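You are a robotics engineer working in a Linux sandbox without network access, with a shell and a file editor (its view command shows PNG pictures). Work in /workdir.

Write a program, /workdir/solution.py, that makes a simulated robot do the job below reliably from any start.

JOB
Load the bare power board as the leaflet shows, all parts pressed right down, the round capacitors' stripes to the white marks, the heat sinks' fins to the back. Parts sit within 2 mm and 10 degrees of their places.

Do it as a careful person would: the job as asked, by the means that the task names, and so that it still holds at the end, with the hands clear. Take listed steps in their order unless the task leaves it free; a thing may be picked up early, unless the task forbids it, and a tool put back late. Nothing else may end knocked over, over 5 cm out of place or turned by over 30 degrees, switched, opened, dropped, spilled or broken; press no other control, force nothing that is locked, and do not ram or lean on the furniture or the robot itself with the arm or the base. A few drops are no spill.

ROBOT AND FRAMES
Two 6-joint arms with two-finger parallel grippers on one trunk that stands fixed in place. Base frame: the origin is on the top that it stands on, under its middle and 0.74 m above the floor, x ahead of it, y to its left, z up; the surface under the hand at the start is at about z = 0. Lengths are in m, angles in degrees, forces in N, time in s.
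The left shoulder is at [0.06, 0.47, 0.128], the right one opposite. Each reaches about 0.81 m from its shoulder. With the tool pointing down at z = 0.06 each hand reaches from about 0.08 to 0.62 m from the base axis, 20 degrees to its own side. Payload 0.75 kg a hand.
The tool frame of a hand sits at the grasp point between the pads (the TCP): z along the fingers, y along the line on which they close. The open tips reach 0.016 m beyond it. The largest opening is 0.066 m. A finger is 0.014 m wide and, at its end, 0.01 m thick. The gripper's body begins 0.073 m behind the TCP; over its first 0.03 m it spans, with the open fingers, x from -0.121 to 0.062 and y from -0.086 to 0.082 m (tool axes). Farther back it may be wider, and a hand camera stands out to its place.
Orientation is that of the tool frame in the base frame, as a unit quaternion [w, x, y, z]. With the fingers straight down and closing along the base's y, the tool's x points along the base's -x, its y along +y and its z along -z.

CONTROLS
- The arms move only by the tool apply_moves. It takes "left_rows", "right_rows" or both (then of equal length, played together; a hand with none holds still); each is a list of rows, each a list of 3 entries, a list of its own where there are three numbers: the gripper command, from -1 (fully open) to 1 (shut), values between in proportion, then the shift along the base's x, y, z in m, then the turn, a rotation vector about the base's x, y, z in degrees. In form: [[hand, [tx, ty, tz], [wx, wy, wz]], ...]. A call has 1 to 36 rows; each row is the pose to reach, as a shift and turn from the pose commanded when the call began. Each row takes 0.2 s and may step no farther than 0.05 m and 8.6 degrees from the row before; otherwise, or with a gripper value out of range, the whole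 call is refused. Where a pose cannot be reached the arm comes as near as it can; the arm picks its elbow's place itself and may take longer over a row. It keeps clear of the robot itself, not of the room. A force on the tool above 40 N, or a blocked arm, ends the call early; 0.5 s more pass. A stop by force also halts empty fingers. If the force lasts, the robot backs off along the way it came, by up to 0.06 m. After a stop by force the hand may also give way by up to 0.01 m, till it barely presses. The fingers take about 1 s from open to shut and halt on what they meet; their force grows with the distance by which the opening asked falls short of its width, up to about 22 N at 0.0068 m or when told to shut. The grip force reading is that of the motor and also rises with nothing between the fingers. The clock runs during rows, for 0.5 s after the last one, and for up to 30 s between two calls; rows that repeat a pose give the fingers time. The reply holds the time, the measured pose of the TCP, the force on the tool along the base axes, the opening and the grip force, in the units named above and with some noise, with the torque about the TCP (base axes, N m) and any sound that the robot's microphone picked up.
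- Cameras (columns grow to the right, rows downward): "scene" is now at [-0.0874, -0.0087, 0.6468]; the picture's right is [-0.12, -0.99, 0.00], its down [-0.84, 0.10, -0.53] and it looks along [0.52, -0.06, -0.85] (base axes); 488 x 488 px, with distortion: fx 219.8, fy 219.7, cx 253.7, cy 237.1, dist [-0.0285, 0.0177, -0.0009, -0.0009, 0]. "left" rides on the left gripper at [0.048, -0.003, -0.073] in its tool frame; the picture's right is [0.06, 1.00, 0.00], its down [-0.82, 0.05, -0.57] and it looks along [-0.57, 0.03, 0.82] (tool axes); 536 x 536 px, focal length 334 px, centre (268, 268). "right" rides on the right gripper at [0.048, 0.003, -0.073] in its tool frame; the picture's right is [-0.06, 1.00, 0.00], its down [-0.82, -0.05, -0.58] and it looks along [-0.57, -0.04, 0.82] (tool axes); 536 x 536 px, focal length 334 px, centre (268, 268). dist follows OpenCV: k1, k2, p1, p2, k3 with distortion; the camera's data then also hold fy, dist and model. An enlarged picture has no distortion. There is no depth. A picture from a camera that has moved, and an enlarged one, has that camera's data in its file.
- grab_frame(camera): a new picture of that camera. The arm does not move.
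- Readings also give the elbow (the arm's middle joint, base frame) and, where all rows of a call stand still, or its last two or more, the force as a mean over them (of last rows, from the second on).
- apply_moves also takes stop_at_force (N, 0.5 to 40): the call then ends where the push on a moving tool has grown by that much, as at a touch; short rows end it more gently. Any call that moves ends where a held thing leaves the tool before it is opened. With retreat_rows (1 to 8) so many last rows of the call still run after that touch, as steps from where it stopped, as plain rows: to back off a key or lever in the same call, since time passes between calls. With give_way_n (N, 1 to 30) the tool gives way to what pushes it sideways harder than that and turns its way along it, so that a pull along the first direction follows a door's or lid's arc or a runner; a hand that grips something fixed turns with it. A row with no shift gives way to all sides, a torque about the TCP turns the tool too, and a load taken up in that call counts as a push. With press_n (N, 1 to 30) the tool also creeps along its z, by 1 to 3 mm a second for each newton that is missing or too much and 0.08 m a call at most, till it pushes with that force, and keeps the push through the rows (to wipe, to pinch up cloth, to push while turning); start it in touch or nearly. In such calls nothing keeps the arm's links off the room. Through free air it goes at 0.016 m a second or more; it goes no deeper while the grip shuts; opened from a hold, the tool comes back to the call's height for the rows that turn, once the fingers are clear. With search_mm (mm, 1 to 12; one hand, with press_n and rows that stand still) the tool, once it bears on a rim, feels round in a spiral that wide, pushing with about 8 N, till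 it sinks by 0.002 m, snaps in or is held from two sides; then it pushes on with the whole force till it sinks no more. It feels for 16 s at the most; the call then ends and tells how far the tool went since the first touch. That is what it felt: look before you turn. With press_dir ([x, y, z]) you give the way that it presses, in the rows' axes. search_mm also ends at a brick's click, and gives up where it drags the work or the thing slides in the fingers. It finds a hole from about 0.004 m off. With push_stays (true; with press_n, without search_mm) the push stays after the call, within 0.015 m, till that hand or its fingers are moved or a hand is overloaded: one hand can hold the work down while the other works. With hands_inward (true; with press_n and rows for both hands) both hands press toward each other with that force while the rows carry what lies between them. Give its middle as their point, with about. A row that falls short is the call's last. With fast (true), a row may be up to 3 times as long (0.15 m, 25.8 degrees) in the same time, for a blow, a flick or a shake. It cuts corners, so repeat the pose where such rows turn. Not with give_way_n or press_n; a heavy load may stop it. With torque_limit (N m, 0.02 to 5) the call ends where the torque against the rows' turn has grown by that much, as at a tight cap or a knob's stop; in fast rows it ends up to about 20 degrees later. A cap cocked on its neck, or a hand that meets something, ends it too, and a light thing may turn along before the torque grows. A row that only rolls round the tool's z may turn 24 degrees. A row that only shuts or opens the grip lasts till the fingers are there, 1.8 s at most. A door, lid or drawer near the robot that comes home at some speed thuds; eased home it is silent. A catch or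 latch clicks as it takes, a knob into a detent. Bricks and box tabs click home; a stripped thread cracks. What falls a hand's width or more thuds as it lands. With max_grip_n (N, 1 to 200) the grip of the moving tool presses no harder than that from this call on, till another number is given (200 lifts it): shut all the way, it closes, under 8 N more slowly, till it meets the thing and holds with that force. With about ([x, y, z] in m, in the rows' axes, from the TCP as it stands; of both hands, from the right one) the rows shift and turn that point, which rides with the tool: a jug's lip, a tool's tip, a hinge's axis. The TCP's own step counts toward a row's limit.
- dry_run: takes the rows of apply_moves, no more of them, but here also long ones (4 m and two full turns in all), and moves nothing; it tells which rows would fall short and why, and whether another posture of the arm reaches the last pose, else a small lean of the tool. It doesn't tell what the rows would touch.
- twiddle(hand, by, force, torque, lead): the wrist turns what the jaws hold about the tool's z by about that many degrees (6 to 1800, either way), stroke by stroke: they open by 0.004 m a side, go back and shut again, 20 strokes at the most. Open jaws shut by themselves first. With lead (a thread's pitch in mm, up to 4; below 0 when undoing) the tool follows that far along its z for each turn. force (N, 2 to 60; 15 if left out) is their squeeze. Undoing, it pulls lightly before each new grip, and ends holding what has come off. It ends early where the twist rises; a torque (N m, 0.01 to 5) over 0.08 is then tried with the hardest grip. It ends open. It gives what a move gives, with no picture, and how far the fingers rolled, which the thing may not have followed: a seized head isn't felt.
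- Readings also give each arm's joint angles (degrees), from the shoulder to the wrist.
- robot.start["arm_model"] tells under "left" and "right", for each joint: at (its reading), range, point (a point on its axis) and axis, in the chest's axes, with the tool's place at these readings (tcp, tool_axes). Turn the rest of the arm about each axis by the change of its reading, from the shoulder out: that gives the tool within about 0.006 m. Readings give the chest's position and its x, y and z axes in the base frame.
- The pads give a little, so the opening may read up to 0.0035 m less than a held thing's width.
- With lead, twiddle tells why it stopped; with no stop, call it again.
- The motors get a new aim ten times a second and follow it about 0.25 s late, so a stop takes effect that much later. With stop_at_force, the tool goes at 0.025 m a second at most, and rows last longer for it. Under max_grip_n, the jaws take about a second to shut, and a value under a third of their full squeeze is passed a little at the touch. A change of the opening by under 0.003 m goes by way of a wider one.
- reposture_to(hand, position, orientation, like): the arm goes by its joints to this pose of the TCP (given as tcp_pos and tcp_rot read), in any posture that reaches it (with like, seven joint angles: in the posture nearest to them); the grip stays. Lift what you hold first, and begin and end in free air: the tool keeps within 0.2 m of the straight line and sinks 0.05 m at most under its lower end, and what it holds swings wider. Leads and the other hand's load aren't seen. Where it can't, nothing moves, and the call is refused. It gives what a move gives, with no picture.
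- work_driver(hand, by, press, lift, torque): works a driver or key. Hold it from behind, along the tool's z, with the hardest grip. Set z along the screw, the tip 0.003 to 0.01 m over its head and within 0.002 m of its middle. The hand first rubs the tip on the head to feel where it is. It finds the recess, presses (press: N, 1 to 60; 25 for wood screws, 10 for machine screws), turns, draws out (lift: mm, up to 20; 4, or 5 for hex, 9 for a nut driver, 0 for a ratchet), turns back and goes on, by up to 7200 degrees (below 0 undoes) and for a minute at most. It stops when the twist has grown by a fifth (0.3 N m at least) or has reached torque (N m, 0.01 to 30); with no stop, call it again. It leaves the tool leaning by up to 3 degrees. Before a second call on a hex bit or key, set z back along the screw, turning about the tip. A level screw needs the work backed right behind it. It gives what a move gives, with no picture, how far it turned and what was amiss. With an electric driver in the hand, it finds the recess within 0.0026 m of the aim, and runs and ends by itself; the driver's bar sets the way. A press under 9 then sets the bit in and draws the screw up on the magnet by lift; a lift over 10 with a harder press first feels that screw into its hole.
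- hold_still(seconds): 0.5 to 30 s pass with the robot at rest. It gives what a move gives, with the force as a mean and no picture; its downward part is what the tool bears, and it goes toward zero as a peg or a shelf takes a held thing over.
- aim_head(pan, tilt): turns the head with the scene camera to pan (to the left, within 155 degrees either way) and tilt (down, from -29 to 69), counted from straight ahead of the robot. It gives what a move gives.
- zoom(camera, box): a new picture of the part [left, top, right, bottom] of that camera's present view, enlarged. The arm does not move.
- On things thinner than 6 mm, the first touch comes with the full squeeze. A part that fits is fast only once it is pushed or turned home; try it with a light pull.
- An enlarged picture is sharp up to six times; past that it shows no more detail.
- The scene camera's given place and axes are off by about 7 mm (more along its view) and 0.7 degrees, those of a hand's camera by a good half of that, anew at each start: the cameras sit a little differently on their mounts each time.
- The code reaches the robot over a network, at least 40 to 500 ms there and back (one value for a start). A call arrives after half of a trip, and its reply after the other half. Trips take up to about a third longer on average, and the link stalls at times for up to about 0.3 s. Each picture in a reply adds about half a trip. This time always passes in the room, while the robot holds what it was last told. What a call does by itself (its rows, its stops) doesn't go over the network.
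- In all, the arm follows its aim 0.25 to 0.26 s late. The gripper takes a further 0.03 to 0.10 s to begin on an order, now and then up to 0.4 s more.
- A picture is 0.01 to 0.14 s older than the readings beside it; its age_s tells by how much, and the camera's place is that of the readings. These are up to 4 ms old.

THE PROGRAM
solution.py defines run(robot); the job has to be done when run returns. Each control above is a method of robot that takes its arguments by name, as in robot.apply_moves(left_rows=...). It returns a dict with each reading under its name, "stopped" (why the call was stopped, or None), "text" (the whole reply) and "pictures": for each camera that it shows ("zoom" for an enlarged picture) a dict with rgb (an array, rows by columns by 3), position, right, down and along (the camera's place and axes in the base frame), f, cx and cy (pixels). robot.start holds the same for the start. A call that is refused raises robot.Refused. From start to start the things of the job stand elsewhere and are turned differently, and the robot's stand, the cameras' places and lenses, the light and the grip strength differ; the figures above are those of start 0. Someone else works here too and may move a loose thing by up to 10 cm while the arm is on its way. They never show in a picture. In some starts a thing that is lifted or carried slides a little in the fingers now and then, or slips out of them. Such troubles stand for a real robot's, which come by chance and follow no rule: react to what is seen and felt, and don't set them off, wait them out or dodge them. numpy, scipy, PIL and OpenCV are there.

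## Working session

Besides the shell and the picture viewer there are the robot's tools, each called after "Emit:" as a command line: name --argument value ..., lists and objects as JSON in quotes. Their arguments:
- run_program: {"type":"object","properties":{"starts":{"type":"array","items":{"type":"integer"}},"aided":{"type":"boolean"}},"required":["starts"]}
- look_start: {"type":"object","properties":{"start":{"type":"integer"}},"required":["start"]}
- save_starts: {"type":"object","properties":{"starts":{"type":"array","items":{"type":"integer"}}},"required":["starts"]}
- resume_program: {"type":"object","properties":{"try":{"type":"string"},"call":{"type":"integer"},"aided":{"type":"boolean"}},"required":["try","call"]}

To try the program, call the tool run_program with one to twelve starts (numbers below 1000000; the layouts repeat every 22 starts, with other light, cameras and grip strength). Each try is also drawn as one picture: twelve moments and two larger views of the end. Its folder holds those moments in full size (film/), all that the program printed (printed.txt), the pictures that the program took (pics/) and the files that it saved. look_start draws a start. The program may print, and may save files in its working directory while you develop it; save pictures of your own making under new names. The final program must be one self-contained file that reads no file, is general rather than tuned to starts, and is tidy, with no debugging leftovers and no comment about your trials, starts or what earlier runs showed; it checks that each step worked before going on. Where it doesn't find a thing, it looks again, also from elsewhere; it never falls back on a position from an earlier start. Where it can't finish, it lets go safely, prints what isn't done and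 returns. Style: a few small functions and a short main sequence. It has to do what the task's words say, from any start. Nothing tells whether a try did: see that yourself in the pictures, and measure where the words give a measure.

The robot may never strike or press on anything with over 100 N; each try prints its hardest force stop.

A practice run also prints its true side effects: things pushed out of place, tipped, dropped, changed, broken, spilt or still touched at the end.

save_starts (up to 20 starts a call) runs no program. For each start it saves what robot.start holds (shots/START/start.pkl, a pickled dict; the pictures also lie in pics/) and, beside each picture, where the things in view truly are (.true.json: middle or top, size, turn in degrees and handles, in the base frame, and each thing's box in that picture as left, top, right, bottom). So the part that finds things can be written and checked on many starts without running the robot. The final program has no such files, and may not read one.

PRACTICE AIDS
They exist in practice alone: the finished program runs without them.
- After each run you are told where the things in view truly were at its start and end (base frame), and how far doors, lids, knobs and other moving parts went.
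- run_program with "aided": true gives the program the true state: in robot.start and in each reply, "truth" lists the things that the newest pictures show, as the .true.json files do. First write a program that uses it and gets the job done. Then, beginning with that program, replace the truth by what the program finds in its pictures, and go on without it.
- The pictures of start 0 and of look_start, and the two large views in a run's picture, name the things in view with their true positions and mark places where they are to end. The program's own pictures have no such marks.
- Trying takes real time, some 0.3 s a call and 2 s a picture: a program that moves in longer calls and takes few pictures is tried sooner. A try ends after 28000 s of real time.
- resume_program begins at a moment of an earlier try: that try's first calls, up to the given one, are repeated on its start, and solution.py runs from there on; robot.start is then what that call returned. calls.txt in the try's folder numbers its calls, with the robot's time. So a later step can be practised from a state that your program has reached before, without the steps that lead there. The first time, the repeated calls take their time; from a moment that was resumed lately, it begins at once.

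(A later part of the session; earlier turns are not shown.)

```bash
cd /workdir; cat src/42_bench.py src/45_survey.py src/50_plan.py
```

```text
# ---------------------------------------------------------------- where everything is

PLAIN = 30.0
MAT_TOP, FOAM_TOP = 7.0, 15.0
MAT = box((-160, 160), (-450, 450), (-9, MAT_TOP))
FOAMS = [box((-125, 125), (y - 120, y + 120), (0, FOAM_TOP)) for y in (-300, 300)]
LEAFLET = Solid(np.array([(x, y, z) for y in (-212, 212) for x, z in ((176, 0), (312, 268), (330, 0))], float))
LOW_THINGS = box((60, 900), (-900, 900), (0, 50))


class Part:
    """A part with its pose (in the room, or in the tool's frame while it is held) and the evidence for it."""

    def __init__(self, name, T, score=99.0):
        self.name, self.shape, self.pose, self.score = name, SHAPES[name], T, score

    @property
    def middle(self):
        return apply(self.pose, self.shape.middle)

    @property
    def solid(self):
        return self.shape.hull.at(self.pose)


def hovering(part, solids):
    """How far a part seems to float over the solids; pins that stick in the foam do not count."""
    gaps = clearance(apply(part.pose, part.shape.corners), solids)
    stuck = part.pose[2, 2] > 0.99 and gaps.min() < -2.5
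    return gaps[part.shape.corners[:, 2] >= (0 if stuck else -PIN)].min()


class Bench:
    """The board, the furniture round it, the loose parts that are known and the slots that are filled."""

    def __init__(self, board):
        self.board, self.loose, self.filled = board, [], []
        self.mistakes, self.astray = [], {}
        self.furnish(board[:2, 3], 16)

    def furnish(self, middle, leaflet_shift):
        self.mat = shift((*middle, 0))
        self.foams = [foam.at(self.mat) for foam in FOAMS]
        self.leaflet = LEAFLET.at(self.mat @ shift(leaflet_shift * Y))

    def forget(self, part):
        """Strikes a part from the record; one that had been seen plainly is to be sought near there."""
        self.loose = [other for other in self.loose if other is not part]
        self.mistakes.append(part.middle)
        if part.score > PLAIN:
            self.astray[part.name] = part.middle

    def seat(self, slot):
        return self.board @ shift(slot[1:])

    @property
    def holder(self):
        return [s.at(self.board) for s in HOLDER]

    @property
    def furniture(self):
        return FIXTURES + self.foams + [MAT.at(self.mat), self.leaflet] + self.holder

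    @property
    def seated(self):
        return [Part(slot.name, self.seat(slot)) for slot in self.filled]

    def solids(self, *without):
        parts = [part for part in self.loose if part not in without] + self.seated
        return self.furniture + [s.at(self.board) for s in CLIPS] + [part.solid for part in parts]

    @property
    def no_go(self):
        """What the arms keep clear of on their ways, unknown low things included."""
        return self.solids() + KEEP_OUT + [LOW_THINGS]
# ---------------------------------------------------------------- finding the loose parts

GROUND = 12.0
MAP_STEP, MAP_HALF = 1.5, 180


def standing_out(flat):
    """How much each pixel differs from what runs on for longer than any part in some direction."""
    log = (np.log(cv2.medianBlur(flat, 3) + np.float32(25)) * 100 - 320).clip(0, 255).astype(np.uint8)
    opened, closed = np.zeros_like(log), np.full_like(log, 255)
    for angle in np.arange(16) * np.pi / 16:
        end = np.round(25 * spin(2, angle)[:2, 0]).astype(int)
        line = cv2.line(np.zeros((51, 51), np.uint8), tuple(25 - end), tuple(25 + end), 1)
        opened = np.maximum(opened, cv2.morphologyEx(log, cv2.MORPH_OPEN, line))
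        closed = np.minimum(closed, cv2.morphologyEx(log, cv2.MORPH_CLOSE, line))
    return np.maximum(log - opened.astype(np.float32), closed - log.astype(np.float32)).max(-1) / 100


def grid(centre, step, half, height):
    ticks = np.arange(-half, half + 1) * step
    return np.stack([*np.meshgrid(ticks + centre[0], ticks + centre[1]), np.full((len(ticks),) * 2, height)], -1)


def spots_in(view, centre, hues):
    """Places about a centre where something small stands out and has the given hues, the clearest first."""
    def flat(image):
        return view.flattened(image, shift((*centre[:2], GROUND)), MAP_STEP, MAP_HALF)

    marks = soft((standing_out(flat(view.rgb)) - 0.2) / 0.08)
    for hue in hues:
        marks *= 2.5 * flat(likeness(view.hsv, hue))
    marks = cv2.GaussianBlur(marks, (0, 0), 4)
    peaks = (marks == cv2.dilate(marks, np.ones((13, 13)))) & (marks > 0.2)
    return grid(centre, MAP_STEP, MAP_HALF, GROUND)[peaks][np.argsort(-marks[peaks])]


def nearest_arm(rig, point):
    return min(rig.arms, key=lambda arm: norm(point - arm.shoulder[:3, 3]))


def measure_furniture(rig, bench):
    """Finds the mat by its two pink foams, and the leaflet by the pictures in its bottom row."""
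    centre, match = bench.board[:3, 3], 0
    for side in (-1, 1):
        target = centre + side * 300 * Y
        arm = nearest_arm(rig, target)
        visit(rig, arm, target, (330, 290), downward_sights(25), bench.no_go)
        view, points = rig.look(arm), grid(target, 1, 220, FOAM_TOP)
        pink = likeness(sample(view.hsv, view.project(points)), "foam") - 0.4
        shown = np.array([view.shows(row) for row in points])
        match = match + cv2.blur(pink * shown, (250, 240))[130:-130, 130:-130]
    middle = centre[:2] + cv2.minMaxLoc(match)[3] - 90
    arm = nearest_arm(rig, centre - 60 * Y)
    sights = [s for s in downward_sights(50) if s[0] > 0.4]
    visit(rig, arm, np.r_[middle + (190, -40), 40], (300, 260), sights, bench.no_go)
    view = rig.look(arm)
    points = np.array([(178 + 0.45 * up, y, 0.89 * up) for y in range(-240, 140) for up in range(25, 70, 5)]) + (*middle, 0)
    saturation = sample(view.hsv, view.project(points))[:, 1]
    shown = view.shows(points)
    profile = ((saturation - saturation[shown].mean()) * shown).reshape(380, -1).sum(1)
    pictures = np.repeat((-1.5, 0, 1, 0, -1.5, 0, 1), (31, 7, 94, 7, 54, 9, 95))
    bench.furnish(middle, np.correlate(profile, pictures).argmax() - 35)
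    note("furniture", middle, np.correlate(profile, pictures).argmax() - 35)


def hues_of(name):
    return set(SHAPES[name].colours) & set(HUES)


def identify(view, spot, names):
    """The likeliest of the named parts at a spot; the grey ones are tried if no coloured one is plain."""
    hsv = view.flattened(view.hsv, pose(facing(unit(spot - view.eye)), spot), 1, 22)
    coloured = [name for name in names for hue in hues_of(name) if 15 < likeness(hsv, hue).sum() < 1300]
    fits = {name: spot_fit(SHAPES[name], [view], spot, 14, 8) for name in coloured}
    if not any(fit.score > PLAIN and fit.share > 0.6 for fit in fits.values()):
        fits |= {name: spot_fit(SHAPES[name], [view], spot, 14, 8) for name in names if not hues_of(name)}
    if not fits:
        return None
    name = max(fits, key=lambda name: fits[name].score)
    fit = best_way_round(SHAPES[name], fits[name], [view])
    note("spot", Part(name, fit.pose), fit, [view])
    return Part(name, fit.pose, fit.score) if fit.score > 5 and fit.share > 0.42 else None


def in_full_view(view, points, margin):
    """Whether a view shows the points with their surroundings, and from near enough."""
    around = [view.shows(points + margin * move) for move in (0 * Z, X, -X, Y, -Y)]
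    return np.all(around, 0) & (norm(points - view.eye, axis=1) < 430)


class Search:
    """A look over the bench for parts of some names: on and about the mat, or farther and on the board too."""

    def __init__(self, rig, bench, names, wide, hues=frozenset()):
        self.rig, self.bench, self.names, self.wide, self.hues = rig, bench, names, wide, hues
        self.tried = []

    def possible(self, points):
        """Whether parts could lie at these points."""
        bench, margin = self.bench, 190 if self.wide else 85
        free = clearance(points + 20 * Z, [*FIXTURES, bench.leaflet] + ([] if self.wide else bench.holder)) > 4
        return free & (abs(points - bench.mat[:3, 3])[:, :2] < MAT.corners.max(0)[:2] + margin).all(1)

    def new_spots(self, view, centre):
        """Spots that have not been looked into and that nothing known accounts for."""
        bench = self.bench
        for spot in spots_in(view, centre, self.hues):
            raised = view.on_level(view.project(spot), BOARD_TOP + 7)
            on_board = (abs(apply(inv(bench.board), raised)[:2]) < (125, 90)).all()
            known = [s.at(bench.board) for s in CLIPS] if on_board else bench.holder
            known += [part.solid for part in bench.loose + bench.seated
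                      if part.score > PLAIN and self.hues <= hues_of(part.name)]
            spot = raised if on_board else spot
            if (self.wide or not on_board) and all(norm(spot - other) > 14 for other in self.tried) \
                    and self.possible(spot[None])[0] and in_full_view(view, spot[None], 25)[0] \
                    and not blocked(spot[None] - 2 * Z, view.eye, known, -2.5)[0]:
                self.tried.append(spot)
                yield spot

    def look_into(self, arm, spot):
        """Records the part at a spot, slid along the line of sight until it rests on something; gives it if new."""
        bench, view = self.bench, self.rig.look(arm, spot, 90)
        part = identify(view, spot, self.names)
        if not part or sum(norm(part.middle - place) < 15 for place in bench.mistakes) > 1:
            return None
        for _ in range(3):
            gap = np.clip(hovering(part, bench.furniture), -6, 6)
            part.pose = shift(unit(part.middle - view.eye) * gap) @ part.pose
        same = [other for other in bench.loose if other.name == part.name and norm(part.middle - other.middle) < 14]
        bench.loose = [other for other in bench.loose if other not in same] + [max([part, *same], key=score_of)]
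        return None if same else part

    def parts(self, near):
        """New parts, sought outward from a place: a plain one at once, doubtful ones when their view is done."""
        rig, bench = self.rig, self.bench
        unseen = grid(bench.mat[:2, 3], 35, 19, GROUND).reshape(-1, 3)
        unseen = unseen[self.possible(unseen) & (unseen[:, 0] > 20)]
        unseen[clearance(unseen, bench.holder) < 3, 2] = BOARD_TOP + 12
        while len(unseen):
            unseen = unseen[np.argsort(norm(unseen - near, axis=1))]
            centre = unseen[norm(unseen - unseen[0], axis=1) < 130].mean(0)
            arm, found = nearest_arm(rig, centre), []
            try:
                visit(rig, arm, centre, (310, 250), downward_sights(35), bench.no_go)
            except DeadEnd:
                unseen = unseen[norm(unseen - unseen[0], axis=1) > 60]
                continue
            view = rig.look(arm)
            view.screens += [bench.leaflet, *FIXTURES[1:]]
            note("overview", centre, len(unseen))
            for spot in self.new_spots(view, centre):
                found += filter(None, [self.look_into(arm, spot)])
                if len(self.names) == 1 and found and found[-1].score > PLAIN:
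                    break
            else:
                unseen = unseen[~in_full_view(view, unseen, 38) & (norm(unseen - unseen[0], axis=1) > 40)]
            yield from sorted(found, key=score_of, reverse=True)
# ---------------------------------------------------------------- choosing how to hold a part

HANDOVER_COST, HANDOVER_SLACK, STANDOFF = 3.0, 4.0, 55.0


class Holds:
    """Tool poses in a part's frame, with the width held, the opening that clears the part, and a cost."""

    def __init__(self, poses, widths, spans, costs):
        self.poses, self.widths, self.spans, self.costs = poses, widths, spans, costs

    def __getitem__(self, which):
        return Holds(*[column[which] for column in vars(self).values()])

    def __len__(self):
        return len(self.costs)

    def __or__(self, other):
        return Holds(*map(np.concatenate, zip(vars(self).values(), vars(other).values())))

    def dearer(self, costs):
        """The same holds with costs added, the cheapest first and the impossible ones left out."""
        costs = self.costs + costs
        return Holds(self.poses, self.widths, self.spans, costs)[np.argsort(costs)[:np.sum(costs < NEVER)]]


def thickness_map(shape, frame):
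    """Cells of the frame's x-z plane that the part covers, and its least and greatest y at each."""
    ticks = np.arange(-int(shape.radius), shape.radius)
    cells = np.array(list(product(ticks, [0], ticks)))
    low, high = np.full(len(cells), 99.0), np.full(len(cells), -99.0)
    for colour in {piece.colour for piece in shape.pieces if not piece.mark} - {"pin"}:
        planes = Solid(np.concatenate([p.corners for p in shape.pieces if p.colour == colour])).planes @ frame
        limits = -(cells @ planes[:, :3].T + planes[:, 3]) / (planes[:, 1] + 1e-9)
        a, b = limits[:, planes[:, 1] < -1e-9].max(1), limits[:, planes[:, 1] > -1e-9].min(1)
        low, high = np.where(a < b, np.minimum(low, a), low), np.where(a < b, np.maximum(high, b), high)
    return cells[low < high], low[low < high], high[low < high]


@lru_cache(maxsize=2)
def all_holds(shape):
    """Every pinch in which the finger tips lie well on two opposite sides of a part."""
    axis, found = round_axis(shape), []
    for closing in spin(2, np.arange(4) * np.pi / 2) if axis is None else spin(axis, np.arange(12) * np.pi / 6):
        frame = pose(closing, shape.middle)
        cells, low, high = thickness_map(shape, frame)
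        for R in spin(1, np.arange(24) * 15 * DEG):
            x, _, z = (cells @ R).T
            tips = np.array(list(product(np.arange(-16, 17, 4), z.min() + np.array([4, 5.5, 7.5, 10, 13, 16, 20]))))
            side, depth = x - tips[:, :1], tips[:, 1:] - z
            under = (depth > -1) & (abs(side) < 6.5 + 0.33 * depth)
            top = np.where(under, high - 0.1 * depth.clip(0), -99).max(1, keepdims=True)
            bottom = np.where(under, low + 0.1 * depth.clip(0), 99).min(1, keepdims=True)
            touching = (high > top - 0.7) & (low < bottom + 0.7)
            cover = (touching * np.exp(-(side / 6) ** 4 - ((depth - 3.5) / 4) ** 4)).sum(1) / 79
            for (a, b), y1, y0, share in zip(tips, top[:, 0], bottom[:, 0], cover):
                if share > 0.33:
                    y = (y0 + y1) / 2
                    found.append((frame @ pose(R) @ shift((a, y, b) - TIP), y1 - y0,
                                  2 * max(high.max() - y, y - low.min()), 4 * (1 - share) + np.hypot(a, b - 3.5) / 12))
    return Holds(*map(np.array, zip(*found))).dearer(0)


def shuffled(holds, failures):
    """The holds with their costs varied, so that after a failure others are chosen."""
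    rng = np.random.default_rng(failures)
    return holds.dearer(min(failures, 3) * 0.5 * (1 + np.sin(holds.poses[:, :3, 1:3].reshape(-1, 6) @ rng.normal(0, 2, 6))))


def hand_outline(holds, slack):
    """Points round each hold's hand in its tool frame, from shut to opened by a slack on each side."""
    shut = hand_points(0)
    side, outer = np.sign(hand_points(2) - shut), abs(shut[:, 1]) > 0.1 * (TIP[2] - shut[:, 2]) + 0.1
    spread = np.where(outer, holds.spans[:, None] / 2 + slack, holds.widths[:, None] / 2)
    return (shut + side * spread[..., None]).astype(np.float32)


def hand_distance(points, holds, slack):
    """The least distance of each set of points, given in the tool's frame, from that hold's hand."""
    folded = points.copy()
    beyond = abs(points[..., 1]) - holds.widths[:, None] / 2
    folded[..., 1] = beyond - beyond.clip(0, (holds.spans - holds.widths)[:, None] / 2 + slack)
    return np.minimum(clearance(folded, fingers(0)[1:], 6), clearance(points, PALM, 24) / 4).min(1)


def tightness(room, least):
    return np.where(room > least, 3 * np.exp((least - np.maximum(room, least)) / 1.3), NEVER)


def placing_costs(arm, holds, T, solids, slack, retreat):
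    """The cost of each hold on a part that stands at T, for reach, lean and room round the hand."""
    tools = T @ holds.poses
    lean = np.arccos(np.clip(-tools[:, 2, 2], -1, 1))
    costs = np.where(lean < 50 * DEG, (lean / (30 * DEG)) ** 2, NEVER)
    k = np.flatnonzero(costs < NEVER)
    q = [arm.solve(U) for U in (tools[k], shift(retreat * Z) @ tools[k], tools[k] @ shift(-retreat * Z))]
    costs[k] += np.max([strain(angles) for angles in q], 0)
    k = np.flatnonzero(costs < NEVER)
    points = apply(tools[k], hand_outline(holds[k], slack))
    room = clearance(points, solids + KEEP_OUT, 12)
    room[:, -len(PALM_POINTS):] = room[:, -len(PALM_POINTS):] / 2 - 2
    costs[k] += tightness(room.min(1, initial=12), 0)
    return costs


def seating_costs(bench, arm, holds, slot):
    """For each of the part's ways round and each hold, the cost of seating the part with it."""
    off_axis = norm(apply(holds.poses, PAD)[:, :2] - SHAPES[slot.name].middle[:2], axis=1)
    lean = 1 - abs(holds.poses[:, 2, 2]) if slot.name != "fuse" else 0
    return np.array([placing_costs(arm, holds, bench.seat(slot) @ twin, bench.solids(), 2, 40)
                     for twin in twins(SHAPES[slot.name])]) + (off_axis / 5) ** 2 + 8 * lean


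def picking_costs(bench, arm, holds, part):
    """For each hold the cost of picking the part up with it, and the slack that the fingers get."""
    solids, slacks = bench.solids(part), np.array([5, 3.5, 2])
    T = shift(-np.clip(hovering(part, solids), -2.5, 2.5) * Z) @ part.pose
    costs = np.array([placing_costs(arm, holds, T, solids, slack, STANDOFF) + 2 / (slack - 1) for slack in slacks])
    return costs.min(0), slacks[costs.argmin(0)]


def passable(holds, partners, enough):
    """The holds that can pass a part to or from one of the partners, with the whole cost."""
    best = np.full(len(holds), NEVER)
    facing_each = holds.poses[:, :3, 2] @ partners.poses[:, :3, 2].T
    first, second = np.nonzero(facing_each < 0.55)
    costs = HANDOVER_COST + partners.costs[second] + 1.5 * (facing_each[first, second] + 0.1) ** 2
    order = np.argsort(holds.costs[first] + costs)[:90000]
    for k in np.array_split(order, len(order) // 1500 + 1):
        k = k[costs[k] < best[first[k]] - 0.3]
        a, b = holds[first[k]], partners[second[k]]
        between = (inv(a.poses) @ b.poses).astype(np.float32)
        room = hand_distance(apply(between, hand_outline(b, HANDOVER_SLACK)), a, HANDOVER_SLACK)
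        free = room > 1.3
        back = apply(inv(between[free]).astype(np.float32), hand_outline(a[free], HANDOVER_SLACK))
        room[free] = np.minimum(room[free], hand_distance(back, b[free], HANDOVER_SLACK))
        np.minimum.at(best, first[k], costs[k] + 2 * tightness(room, 1.3))
        if np.sum(best < NEVER) >= enough and len(k) and (holds.costs + best).min() < (a.costs + costs[k]).max() + 0.5:
            break
    return holds.dearer(best)


class Ways:
    """The holds from which each arm can get a part into its slot, at once or through the other hand."""

    def __init__(self, rig, bench, slot, failures=0):
        self.rig, self.bench, self.slot = rig, bench, slot
        self.holds = shuffled(all_holds(SHAPES[slot.name]), failures)
        self.seating = {arm: self.direct(arm, self.holds) for arm in rig.arms}

    def direct(self, arm, holds):
        return holds.dearer(seating_costs(self.bench, arm, holds, self.slot).min(0))

    @lru_cache(maxsize=2)
    def between(self, arm):
        return passable(self.holds[:2500], self.seating[self.rig.other(arm)][:200], 200)

    def onward(self, arm, holds, limit=NEVER):
        """The holds with the cost of all that is still to come; ways dearer than a limit are not sought."""
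        other, ways = self.rig.other(arm), self.direct(arm, holds)
        for count, seating in ((1, self.seating[other]), (2, self.seating[arm])):
            if len(seating) and len(holds):
                least = holds.costs[0] + seating.costs[0] + count * HANDOVER_COST + (count - 1) * self.holds.costs[0]
                if least + 1 < ways.costs.min(initial=limit):
                    ways = ways | passable(holds[:600], seating[:400] if count == 1 else self.between(other), 1)
        return ways.dearer(0)


def levelling(part):
    """For a round part, the turn about its axis after which some of its holds close level."""
    axis, up = round_axis(part.shape), part.pose[2, :3]
    if axis is None:
        return np.eye(4)
    return turn(np.arctan2(up[(axis + 2) % 3], up[(axis + 1) % 3]) * np.eye(3)[axis], part.shape.middle)


def plan_pick(rig, bench, part, ways=None):
    """The best arm and hold for picking a part up, with a view to seating it if ways are given."""
    holds, best = (ways.holds if ways else all_holds(part.shape))[:], (NEVER, None, None)
    holds.poses = levelling(part) @ holds.poses
    for arm in sorted(rig.arms, key=lambda arm: norm(part.middle - arm.shoulder[:3, 3])):
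        picks = holds.dearer(picking_costs(bench, arm, holds, part)[0])
        picks = ways.onward(arm, picks, best[0]) if ways else picks
        if len(picks) and picks.costs[0] < best[0]:
            best = picks.costs[0], arm, picks[:1]
    return best


def present_hold(arm):
    tool, body = inv(arm.load.pose), apply(arm.load.pose, arm.load.shape.corners)
    span = 2 * abs(body[:, 1]).max()
    return Holds(tool[None], np.array([min(arm.width + 2, span)]), np.array([span]), np.zeros(1))


def plan_meeting(rig, bench, giver, hold):
    """Joint angles at which the giver offers its load so that the other hand can take it with a hold."""
    taker, solids = rig.other(giver), bench.no_go
    turns = np.array([facing(z) @ spin(2, roll) for z in directions(260) if z[2] < 0.3 for roll in np.arange(18) * np.pi / 9])
    places = np.array(list(product((260, 340), np.arange(-240, 241, 80), (125, 165, 215, 275))), float)
    over_foam = clearance(places * (1, 1, 0), bench.foams) < -14
    taking, found = giver.load.pose @ hold.poses[0], []
    for place, soft_landing in zip(places, over_foam):
        tools = pose(turns, place) @ shift(-TIP)
        a, b = giver.solve(tools), taker.solve(tools @ taking)
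        costs = strain(a) + strain(b) + place[2] / 120 - 0.7 * soft_landing + effort(giver, a) / 15
        found += [(costs[k], tools[k]) for k in np.argsort(costs)[:12] if costs[k] < NEVER]
    for _, T in sorted(found, key=lambda pair: pair[0]):
        back = np.array([np.eye(4), shift(-STANDOFF * Z)])
        a, b = giver.solve(T @ back), taker.solve(T @ taking @ back)
        if min(leeway(a).min(), leeway(b).min()) > 0 and taker.room(b, solids, 16).min() > 15 \
                and giver.room(a, solids + taker.solids(b[0])[:2], 16).min() > 15:
            return a[0], b[1]
    return None


def plan_handover(rig, bench, giver, ways):
    """The other hand's hold and the arms' meeting, or None if the giver had better seat its load itself."""
    held, taker = present_hold(giver), rig.other(giver)
    own = ways.direct(giver, held).costs.min(initial=NEVER)
    if own < HANDOVER_COST + 2:
        return None
    holds = passable(ways.seating[taker], held, 20)
    if holds.costs.min(initial=NEVER) > 2 * HANDOVER_COST + 3:
        holds = (holds | passable(ways.between(taker), held, 20)).dearer(0)
    for k in np.flatnonzero(holds.costs < own)[:8]:
        meeting = plan_meeting(rig, bench, giver, holds[[k]])
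        if meeting:
            return holds[[k]], meeting
    if own >= NEVER:
        raise DeadEnd(f"the {giver.load.name} cannot be passed on")
    return None
```

```bash
cd /workdir; cat src/60_skills.py src/70_seat.py src/90_main.py; cat dev/harness.py; cat dev/exp9.py
```

```text
# ---------------------------------------------------------------- handling a part

def close_view(rig, bench, arm, part, unlike=None):
    """An enlarged picture of a part from a free line of sight, well apart from another one if given."""
    solids = bench.solids(part)
    corners = apply(part.pose, part.shape.hull.corners)
    corners = corners[corners[:, 2] > part.middle[2]]
    sights = [s for s in downward_sights(48) if unlike is None or s @ unlike < np.cos(38 * DEG)]
    hidden = np.array([blocked(corners, part.middle - 150 * s, solids, 2).mean() for s in sights])
    try:
        visit(rig, arm, part.middle, (130, 175), np.array(sights)[hidden <= np.median(hidden)], bench.no_go)
    except DeadEnd:
        visit(rig, arm, part.middle, (150, 200, 260), sights, bench.no_go)
    view = rig.look(arm, part.middle, 2 * part.shape.radius + 36)
    view.screens += [p.solid for p in bench.seated] + [s.at(bench.board) for s in RAILS]
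    return view


def examine(rig, bench, part):
    """Measures a loose part's pose from two sides; if it is not there, it is struck from the record."""
    arm, shape = nearest_arm(rig, part.middle), part.shape
    views = [close_view(rig, bench, arm, part)]
    fit = locate(shape, views, part.middle, 14, [part.pose])
    note("first", part, fit, views)
    if convincing(fit):
        part.pose = fit.pose
        line = unit(part.middle - views[0].eye)
        views.append(close_view(rig, bench, arm, part, line))
        fit = locate(shape, views, part.middle, 8, [shift(along * line) @ part.pose for along in (-6, -3, 0, 3, 6)])
        note("examine", part, fit, views)
    if not convincing(fit):
        bench.forget(part)
        return False
    part.pose, part.score = fit.pose, fit.score
    if part.name == "fuse":
        part.pose = part.pose @ levelling(part)
    bench.loose = [other for other in bench.loose if norm(other.middle - part.middle) > 7] + [part]
    return True


def seen_again(rig, arm, part):
    """The fit of a part that is already known well, as this arm's camera sees it now."""
    view = rig.look(arm, part.middle, 2 * part.shape.radius + 20)
    turns = [turn(angle * DEG * Z, part.middle) for angle in (0, -6, 6)]
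    fit = follow_up(part.shape, part.pose, view, turns, facing(unit(part.middle - view.eye)).T[:2], trust(1.5, 1.5))
    note("again", part, fit, [view])
    return fit


def inspect(rig, arm, all_ways=False):
    """Measures how the load lies between the fingers; with all_ways, also which way round it is."""
    load, shape = arm.load, arm.load.shape
    view = rig.look(arm, arm.carried.middle, 2 * shape.radius + 18).moved(inv(arm.tool()))
    turns = [turn(angle * DEG * Y, PAD) for angle in (0, -7, 7, -14, 14, -22, 22, -32, 32)]
    fit = follow_up(shape, load.pose, view, turns, np.array([X, Z]), trust((4, 10, 4), (3, 0.7, 3)))
    note("inspect", load, fit, [view])
    if all_ways or not convincing(fit):
        other = best_way_round(shape, fit, [view]) if convincing(fit) else locate(shape, [view], load.middle, 10)
        if other.score > fit.score + 10:
            note("other way", load, other, [view])
            fit = other
    if not convincing(fit):
        raise DeadEnd(f"the {load.name} is not seen between the fingers")
    load.pose = by_stripe(shape, fit, [view]).pose


def reach(rig, arm, part, hold, slack):
    """Slides the fingers round a part, which part() gives as it lies just then."""
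    def goal():
        return part().pose @ hold.poses[0]

    depth = TIP[2] - apply(inv(hold.poses[0]), part().shape.corners)[:, 2].min()
    arm.opening = min(hold.spans[0] + 2 * slack, WIDEST)
    rig.settle(arm, goal() @ shift(-(depth + 4) * Z), 1.5, 3)
    rig.settle(arm, goal(), 1.2, 3)
    note("reached", arm.miss(goal()) @ goal()[:3, :3], arm.force)
    if norm(arm.miss(goal())) > 3:
        raise Trouble(f"the fingers did not get round the {part().name}")


def pinch(rig, arm, part, hold):
    """Shuts the fingers on a part and takes it as the load, squared up between them."""
    rig.grip(arm, 0)
    slip = inv(arm.tool()) @ part.pose @ hold.poses[0]
    note("pinch", part.name, arm.width, hold.widths[0], slip)
    if not max(hold.widths[0] - 5, 1.2) < arm.width < hold.spans[0] + 2:
        raise Trouble(f"the fingers missed the {part.name}")
    slip = shift((apply(slip, PAD) - PAD) * (1, 0, 1)) @ turn(rotvec(slip) * Y, PAD)
    arm.load = Part(part.name, slip @ inv(hold.poses[0]))


def let_go(rig, arm, slack):
    opening = present_hold(arm).spans[0] + 2 * slack
    arm.load = None
    rig.grip(arm, opening)
    rig.step(arm, arm.tool() @ shift(-STANDOFF * Z))


def pick(rig, bench, part, arm, hold):
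    slack = picking_costs(bench, arm, hold, part)[1][0]
    arm.opening = WIDEST
    bring(rig, arm, arm.solve(part.pose @ hold.poses[0] @ shift(-STANDOFF * Z)), bench.no_go)
    fit = seen_again(rig, arm, part)
    if not convincing(fit):
        raise Trouble(f"the {part.name} has moved")
    part.pose = fit.pose
    reach(rig, arm, lambda: part, hold, slack)
    pinch(rig, arm, part, hold)
    bench.loose.remove(part)
    rig.step(arm, shift(STANDOFF * Z) @ arm.tool())
    inspect(rig, arm, all_ways=True)


def hand_over(rig, bench, giver, hold, meeting):
    taker, planned = rig.other(giver), giver.load.pose
    taker.opening = min(hold.spans[0] + 24, WIDEST)
    travel(rig, dict(zip((giver, taker), meeting)), bench.no_go)
    rig.grip(giver, 0)
    inspect(rig, giver)
    slid = apply(giver.load.pose, giver.load.shape.corners) - apply(planned, giver.load.shape.corners)
    if norm(slid, axis=1).max() > 3 and not len(passable(hold, present_hold(giver), 1)):
        raise Trouble(f"the {giver.load.name} has slid in the fingers")
    fit = seen_again(rig, taker, giver.carried)
    if not convincing(fit):
        raise Trouble(f"the {giver.load.name} is not seen from the other hand")
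    offered = Part(giver.load.name, inv(giver.tool()) @ fit.pose)
    reach(rig, taker, lambda: Part(offered.name, giver.tool() @ offered.pose), hold, HANDOVER_SLACK)
    pinch(rig, taker, Part(offered.name, giver.tool() @ offered.pose), hold)
    let_go(rig, giver, 3)
    inspect(rig, taker, all_ways=True)


def free_spots(bench, radius):
    """Level places on the foams and on the mat before the board, each with the room round it."""
    strip = apply(bench.mat, [(-133, y, MAT_TOP) for y in range(-140, 141, 20)])
    spots = np.concatenate([grid(foam.corners.mean(0), 30, 3, FOAM_TOP).reshape(-1, 3) for foam in bench.foams]
                           + [strip] * int(radius < 22))
    room = clearance(spots + 5 * Z, [part.solid for part in bench.loose] + bench.holder + KEEP_OUT, 70)
    return [(spot, free) for spot, free in zip(spots, room) if free > min(radius + 10, room.max() - 1)]


def set_down(rig, bench, arm, for_both=False):
    """Lays the load on a free spot in the hand's handiest attitude, if asked where both hands reach it."""
    load, options = arm.load, []
    for (spot, free), heading in product(free_spots(bench, load.shape.radius), np.arange(8) * np.pi / 4):
        T = pose(spin(2, heading) @ DOWNWARD) @ load.pose
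        T = shift(spot - apply(T, load.shape.middle)) @ laid_flat(load.shape, T)
        lowest = np.r_[apply(T, load.shape.corners), apply(T @ inv(load.pose), hand_points(arm.gap))][:, 2].min()
        T = shift((spot[2] + 1 - lowest) * Z) @ T @ inv(load.pose)
        own, others = (strain(a.solve(np.array([T, shift(STANDOFF * Z) @ T]))).max() for a in (arm, rig.other(arm)))
        options.append((own + for_both * min(others, 20) + effort(arm, arm.solve(T)) / 5 - free / 10 - spot[2] / 4, T))
    T = min(options, key=lambda option: option[0])[1]
    bring(rig, arm, arm.solve(shift(STANDOFF * Z) @ T), bench.no_go)
    rig.step(arm, T)
    bench.loose.append(arm.carried)
    let_go(rig, arm, 5)
# ---------------------------------------------------------------- seating a part

ENTRY = {"fuse": 4.5, "fuse cover": 9.0}
HOME_FORCE = 22


def check_board(rig, bench, arm):
    """Refits the board's pose as this arm's camera sees it now."""
    view = rig.look(arm)
    view.screens += [part.solid for part in bench.seated + ([arm.carried] if arm.load else [])]
    fit = fit_print(bench.board, view, (2.5, 2, 1.5, 1, 1), trust((0.1, 0.1, 0.3), (1, 1, 0.4)))
    note("print", fit.score, fit.share, inv(bench.board) @ fit.pose)
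    if fit.score > 20:
        bench.board = board_pose(*fit.pose[:2, 3], heading_of(fit.pose))


def off_seat(bench, slot, T):
    """For a part at this pose, how far its foot is beside its seat and how far above it at the most."""
    shape = SHAPES[slot.name]
    foot = np.array([X, -X, Y / 2, -Y / 2]) * shape.half * (0.8, slot.name != "fuse", 0)
    offsets = min((apply(inv(bench.seat(slot)) @ T @ twin, foot) - foot for twin in twins(shape)), key=norm)
    if slot.name != "fuse" and T[2, 2] < 0.9:
        return NEVER, NEVER
    return norm(offsets[:, :2], axis=1).max(), offsets[:, 2].max()


def seating_pose(bench, arm, slot):
    """The handiest pose of the tool at which its load is seated."""
    costs = seating_costs(bench, arm, present_hold(arm), slot)[:, 0]
    if costs.min() >= NEVER:
        raise Trouble(f"the {slot.name} lies badly in the fingers")
    return bench.seat(slot) @ twins(arm.load.shape)[costs.argmin()] @ inv(arm.load.pose)


def line_up(rig, bench, arm, slot):
    """Brings the load over its slot and looks at both; gives the tool's pose at which it is seated."""
    goal = seating_pose(bench, arm, slot)
    bring(rig, arm, arm.solve(shift(48 * Z) @ goal), bench.no_go)
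    check_board(rig, bench, arm)
    inspect(rig, arm, all_ways=True)
    planned, goal = goal, seating_pose(bench, arm, slot)
    if norm(rotvec(goal @ inv(planned))) > 20 * DEG:
        bring(rig, arm, arm.solve(shift(48 * Z) @ goal), bench.no_go)
    return goal


def go_in(rig, bench, arm, slot, goal):
    """Lowers the load, feels round if it stands on something and presses it home; tells whether it is in."""
    def height():
        return off_seat(bench, slot, arm.carried.pose)[1]

    entry = ENTRY.get(slot.name, PIN)
    rig.step(arm, shift((entry + 5) * Z) @ goal)
    rig.settle(arm, shift((entry + 1.5) * Z) @ goal, (0.7, 0.7, 1.5), 5)
    note("above", arm, slot, bench)
    rig.step(arm, shift((entry - 3) * Z) @ goal)
    note("down", arm, slot, bench)
    if height() > 2.4:
        rig.step(arm, shift((entry - 3) * Z) @ goal, -5 * Z)
        note("pushed", arm, slot, bench)
    if height() > entry - 2.4:
        rig.press(arm, 16, search_mm=4)
        note("felt", arm, slot, bench)
    if height() < entry - 2:
        rig.press(arm, HOME_FORCE)
        note("home", arm, slot, bench)
    inspect(rig, arm)
    note("seen", arm, slot, bench)
    aside, above = off_seat(bench, slot, arm.carried.pose)
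    return aside < 3 and above < max(entry - 2.6, 2.4)


def insert(rig, bench, arm, slot):
    for _ in range(3):
        if go_in(rig, bench, arm, slot, line_up(rig, bench, arm, slot)):
            bench.filled.append(slot)
            return let_go(rig, arm, 2.5)
        rig.step(arm, shift(40 * Z) @ arm.tool())
    raise DeadEnd(f"the {slot.name} does not go in")


def press_home(rig, bench, part):
    """Presses on the top of a part with shut fingers."""
    top = apply(laid_flat(part.shape, part.pose), part.shape.corners)[:, 2].max()
    turns = np.array([spin(2, a) @ spin(0, b * DEG) @ spin(1, c * DEG) @ DOWNWARD
                      for a, b, c in product((-np.pi / 2, np.pi / 2), (-15, 0, 15), (-15, 0, 15))])
    holds = Holds(pose(turns) @ shift(-TIP), *np.zeros((3, len(turns))))
    over = pose(bench.board[:3, :3], (*part.pose[:2, 3], top + 3))
    costs = np.array([placing_costs(arm, holds, over, bench.solids(part), 0, STANDOFF) for arm in rig.arms])
    which, k = divmod(costs.argmin(), len(turns))
    arm, goal = rig.arms[which], over @ holds.poses[k]
    arm.opening = 0
    bring(rig, arm, arm.solve(shift(STANDOFF * Z) @ goal), bench.no_go)
    rig.settle(arm, goal, 1, 4)
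    rig.press(arm, HOME_FORCE + 4)
    note("top press", arm.miss(goal), arm.force)
    rig.step(arm, shift(STANDOFF * Z) @ arm.tool())


def plainly_seated(rig, bench, slot):
    """Whether one look from the hand that has just let go shows the part right down in its slot."""
    part = Part(slot.name, bench.seat(slot))
    arm = min(rig.arms, key=lambda arm: norm(arm.tool()[:3, 3] - part.middle))
    view = rig.look(arm, part.middle, 2 * part.shape.radius + 30)
    view.screens += [other.solid for other in bench.seated if norm(other.middle - part.middle) > 5]
    starts = [shift(height * Z) @ part.pose for height in (0, 1.5, 3, 4.5)]
    fit = best_fit(part.shape, starts, [view], stiffness=trust((2, 2, 2), (0.3, 0.3, 1.5)))
    note("seated", part, fit, [view])
    aside, above = off_seat(bench, slot, fit.pose)
    return convincing(fit) and aside < 2 and above < 1.2 and abs(stripe_angle(part.shape, fit.pose, view)) < 40 * DEG


def confirm(rig, bench, slot):
    """Makes sure that a part is right down in its slot; if it is not in at all, it counts as loose again."""
    if plainly_seated(rig, bench, slot):
        return
    part = Part(slot.name, bench.seat(slot))
    bench.filled.remove(slot)
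    bench.loose.append(part)
    for presses in range(3):
        if not examine(rig, bench, part):
            raise Trouble(f"the {slot.name} has not stayed in its place")
        aside, above = off_seat(bench, slot, part.pose)
        note("off seat", aside, above)
        if aside > 2.5 or above < 1.2 or presses == 2:
            break
        press_home(rig, bench, part)
    if aside > 2.5 or above > 1.8:
        raise Trouble(f"the {slot.name} is not seated")
    bench.loose.remove(part)
    bench.filled.append(slot)
# ---------------------------------------------------------------- the job

TRIES = 10


def candidates(rig, bench, name):
    """The known parts of a name, the plainest first; then, or if one has gone astray, what a search turns up."""
    def known():
        return sorted((part for part in bench.loose if part.name == name), key=score_of, reverse=True)

    if name not in bench.astray:
        yield from known()
    near = bench.astray.pop(name, bench.board[:3, 3])
    for hues in [hues_of(name), set()] if hues_of(name) else [set()]:
        yield from Search(rig, bench, [name], True, hues).parts(near)
    yield from known()
    bench.mistakes = []


def make_room(rig, bench, part):
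    """Lays a part that cannot be used as it lies where both hands reach it, or else moves one of its neighbours."""
    for other in sorted(bench.loose, key=lambda other: norm(other.middle - part.middle)):
        if other is part or norm(other.middle - part.middle) < 70 and examine(rig, bench, other):
            _, arm, hold = plan_pick(rig, bench, other)
            if arm:
                pick(rig, bench, other, arm, hold)
                return set_down(rig, bench, arm, for_both=other is part)
    raise Trouble(f"there is no room to grasp the {part.name}")


def fetch(rig, bench, ways):
    """Finds a part for the slot and picks it up; gives the arm that holds it."""
    name = ways.slot.name
    for _ in range(3):
        part = next((part for part in candidates(rig, bench, name) if examine(rig, bench, part)), None)
        if part is None:
            raise Trouble(f"no {name} was found")
        _, arm, hold = plan_pick(rig, bench, part, ways)
        if arm:
            note("pick", name, _, arm.name, part.pose[2, :3], hold.poses[0][:3, 1], hold.poses[0][:3, 2], apply(hold.poses[0], PAD))
            pick(rig, bench, part, arm, hold)
            return arm
        note("room", name, part.pose)
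        make_room(rig, bench, part)
    raise Trouble(f"no way was found to use the {name}")


def fill(rig, bench, slot, failures):
    """Gets a part into a slot, passing it between the hands until one can seat it."""
    ways = Ways(rig, bench, slot, failures)
    arm = next((arm for arm in rig.arms if arm.load), None) or fetch(rig, bench, ways)
    for _ in range(3):
        plan = plan_handover(rig, bench, arm, ways)
        if plan is None:
            break
        note("pass", plan[0].costs[0], plan[0].poses[0][:3, 1], plan[0].poses[0][:3, 2], apply(plan[0].poses[0], PAD))
        hand_over(rig, bench, arm, *plan)
        arm = rig.other(arm)
    insert(rig, bench, arm, slot)


def free_hands(rig, bench, keep=None):
    """Gets the hands clear of things and lays down what they hold, except for a part of the given name."""
    for arm in sorted(rig.arms, key=lambda arm: arm.load is not None):
        if not arm.load and arm.opening == 0:
            rig.grip(arm, arm.width + 8)
        if arm.room(arm.q, bench.no_go + rig.other(arm).solids(), 11) < 10:
            with suppress(DeadEnd):
                rig.step(arm, shift(STANDOFF * Z) @ arm.tool() if arm.load else arm.tool() @ shift(-STANDOFF * Z))
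    for arm in rig.arms:
        if arm.load and arm.load.name != keep:
            set_down(rig, bench, arm)


def load_slot(rig, bench, slot):
    """Tries until a part is seen to be seated in the slot; tells whether it is."""
    keep = slot.name
    for failures in range(TRIES):
        note("checkpoint", rig, bench)
        try:
            if failures:
                free_hands(rig, bench, keep)
            if slot not in bench.filled:
                fill(rig, bench, slot, failures)
            confirm(rig, bench, slot)
            return True
        except Trouble as trouble:
            print(f"{trouble}; trying again")
            keep = None if isinstance(trouble, DeadEnd) or failures % 3 == 2 else slot.name
            if isinstance(trouble, Lost):
                bench.astray[trouble.part.name] = trouble.part.middle
    return False


def prepare(rig):
    """Calibrates the arms and looks the bench over; gives what was learnt, or None."""
    for _ in range(3):
        try:
            bench = Bench(calibrate(rig))
            measure_furniture(rig, bench)
            list(Search(rig, bench, list(SHAPES), False).parts(bench.board[:3, 3]))
            return bench
        except Trouble as trouble:
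            print(f"{trouble}; trying again")
    return None


def withdraw(rig, bench):
    for _ in range(3):
        with suppress(Trouble):
            free_hands(rig, bench)
            return travel(rig, {arm: resting(arm) for arm in rig.arms}, bench.no_go)


def run(robot):
    rig, to_do = Rig(robot), list(SLOTS)
    bench = prepare(rig)
    if bench:
        while to_do and load_slot(rig, bench, to_do[0]):
            to_do.pop(0)
        withdraw(rig, bench)
    print("not loaded: " + ", ".join(slot.name for slot in to_do) if to_do else "all parts are seated")
# ---- dev harness
import resource, pickle, time as _time, os, traceback, re, sys
np.set_printoptions(precision=2, suppress=True, linewidth=170)
class Proxy:
    def __init__(s, robot): s._r=robot; s.n=0; s.t=robot.start.get("time",0); s.last=None; s.Refused=robot.Refused; s.start=robot.start
    def __getattr__(s, name):
        f=getattr(s._r,name)
        def g(**k):
            if os.path.exists('/workdir/STOP') or os.path.exists('STOP'): raise SystemExit('stopped by hand')
            r=f(**k); s.n+=1; s.t=r.get("time",s.t); s.last=r; return r
        return g
def arm_state(a):
    d=dict(a.__dict__); d['load']=None if a.load is None else (a.load.name,a.load.pose); return d
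def restore_rig(robot, states):
    rig=Rig.__new__(Rig); rig.robot=robot; rig.heard=''; rig.arms=[]
    for d in states:
        a=Arm.__new__(Arm); a.__dict__.update(d); rig.arms.append(a)
        if a.load: a.load=Part(*a.load)
    return rig
def pk(v): return (v.rgb, v.focal, v.centre, v.camera, [(s.corners, s.planes) for s in v.screens])
ROBOT=[None]; COUNT=[0]
def overlay(view,items,text=''):
    im=view.rgb[...,::-1].copy()
    for shape,T in items:
        p,t,w=shown_edges(shape,T,view)
        for q,ww in zip(view.project(apply(T,p)),w):
            cv2.circle(im,(int(q[0]*16),int(q[1]*16)),16,(0,255,0) if ww>0.45 else (255,0,255),-1,cv2.LINE_AA,4)
    cv2.putText(im,text,(5,22),0,0.7,(0,0,255),2)
    return im
def fmt(x):
    if isinstance(x,np.ndarray) and x.shape==(4,4): return fmt(x[:3,3])+fmt(rotvec(x)/DEG)
    if isinstance(x,np.ndarray): return '('+' '.join('%.1f'%v for v in x.ravel())+')'
    return '%.2f'%x if isinstance(x,(float,np.floating)) else str(x)
PICS=globals().get('PICS',()); RIG=[None]
def tell_truth(name,middle,seat=None):
    T=[t for t in (ROBOT[0].last or {}).get('truth',[]) if t['name'].replace('ceramic ','').startswith(name) and ('cover' in t['name'])==('cover' in name) and 'centre' in t] if ROBOT[0] else []
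    if T:
        t=min(T,key=lambda t:norm(np.array(t['centre'])*1e3-middle)); c=np.array(t['centre'])*1e3
        print('     truth',fmt(c),'minus belief',fmt(c-middle),'' if seat is None else 'in seat '+fmt(apply(inv(seat),c)),'yaw',t.get('yaw'),'tilt',t.get('tilt'),flush=True)
def note(kind,*a):
    r=ROBOT[0]; head='%d %.0f %s'%(r.n,r.t,kind) if r else kind
    if kind=='reply':
        r_=a[0]; t=[l for l in r_['text'].split('\n') if l and not re.match(r'(left|right)[_ ](tcp|cont|wrist|grip|joint|elbow|mean)|chest|head pan|time:',l)]
        if t or r_['stopped']: print(head,r_['stopped'],t,flush=True)
    elif len(a)==3 and isinstance(a[0],Arm):
        arm,slot,b=a; T=inv(b.seat(slot))@arm.carried.pose; T=min((T@w for w in twins(arm.load.shape)),key=lambda T:norm(rotvec(T)))
        print(head,fmt(T),'off %.1f %.1f'%off_seat(b,slot,arm.carried.pose),'F',fmt(arm.force),'w %.1f'%arm.width,flush=True)
        if slot.name in PICS and r:
            v=Rig.look(RIG[0],arm,arm.carried.middle,70); COUNT[0]+=1; cv2.imwrite('dbg/%04d_%s.jpg'%(COUNT[0],kind),overlay(v,[(arm.load.shape,arm.carried.pose)],'%d %s'%(r.n,kind)))
        if r and (slot.name in PICS or kind=='seen'): tell_truth(slot.name,arm.carried.middle,b.seat(slot))
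    elif kind=='checkpoint':
        rig,b=a; RIG[0]=rig; d=dict(board=b.board,mat=b.mat,lshift=b.leaflet.corners[:,1].mean()-b.mat[1,3],filled=[SLOTS.index(s) for s in b.filled],loose=[(p.name,p.pose,p.score) for p in b.loose],mistakes=b.mistakes,astray=b.astray)
        os.makedirs('ck',exist_ok=True); pickle.dump((d,[arm_state(x) for x in rig.arms]),open('ck/%d.pkl'%r.n,'wb')); print(head,'==== filled',len(b.filled),'loose',len(b.loose),'cpu %.0f rss %d wall %s'%(_time.process_time(),resource.getrusage(0).ru_maxrss/1024,_time.strftime('%H:%M')),flush=True)
    elif len(a)==3 and isinstance(a[1],Fit):
        part,fit,views=a; d=fit.pose@inv(part.pose)
        print(head,part.name,'%.0f %.2f'%fit[:2],'at',fmt(apply(fit.pose,part.shape.middle)),'moved',fmt(apply(d,part.middle)-part.middle),fmt(rotvec(d)/DEG),flush=True)
        if kind in('examine','seated','again'): tell_truth(part.name,apply(fit.pose,part.shape.middle))
        os.makedirs('dbg',exist_ok=True)
        for k,v in enumerate(views):
            COUNT[0]+=1; name='dbg/%04d_%s'%(COUNT[0],kind)
            cv2.imwrite(name+'.jpg',overlay(v,[(part.shape,fit.pose)],'%d %s %.0f %.2f'%(r.n if r else 0,kind,*fit[:2])))
            pickle.dump((getattr(part,'name',''),part.pose,fit.pose,(cv2.imencode('.jpg',v.rgb,[1,97])[1],)+pk(v)[1:]),open(name+'.pkl','wb'))
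    else: print(head,*map(fmt,a),flush=True)
def start_from(robot,path):
    robot=ROBOT[0]=Proxy(robot); board,st=pickle.load(open(path,'rb')); rig=restore_rig(robot,st)
    for a in rig.arms: a.checks=np.full(6,4.)
    return rig,Bench(board)
def bench_from(d):
    b=Bench(d['board']); b.furnish(d['mat'][:2,3],d['lshift']); b.filled=[SLOTS[i] for i in d['filled']]; b.loose=[Part(*p) for p in d['loose']]; b.mistakes=d['mistakes']; b.astray=d.get('astray',{}); return b
def resume_from(robot,run,n):
    robot=ROBOT[0]=Proxy(robot); robot.n=n; d,st=pickle.load(open(glob.glob(f'/workdir/runs/{run}*/ck/{n}.pkl')[0],'rb'))
    return restore_rig(robot,st),bench_from(d)
import glob
START=int(os.getcwd().split('start')[-1]) if 'start' in os.getcwd() else None
if 'run' in globals():
    _run=run
    def run(robot):
        sys.stdout=open('log.txt','w',buffering=1); ROBOT[0]=Proxy(robot)
        try: _run(ROBOT[0])
        except Exception: traceback.print_exc(file=sys.stdout); raise
TRIES=4; PICS=('fuse','fuse cover')
SUBSETS={1:[0,1,2,3],5:[0,1,3,2],13:[0,1,2,3],19:[0,1,3,2],3:[8,15,16,17],7:[15,17,18,8],12:[4,6,10,13,14],6:[5,9,14,11,15]}
def run(robot):
    rig=Rig(robot); bench=prepare(rig)
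    for k in SUBSETS[START]:
        ok=load_slot(rig,bench,SLOTS[k]); print('RESULT',SLOTS[k].name,ok,'%.0f'%robot.t)
        if not ok:
            with suppress(Trouble): free_hands(rig,bench)
    withdraw(rig,bench)
```

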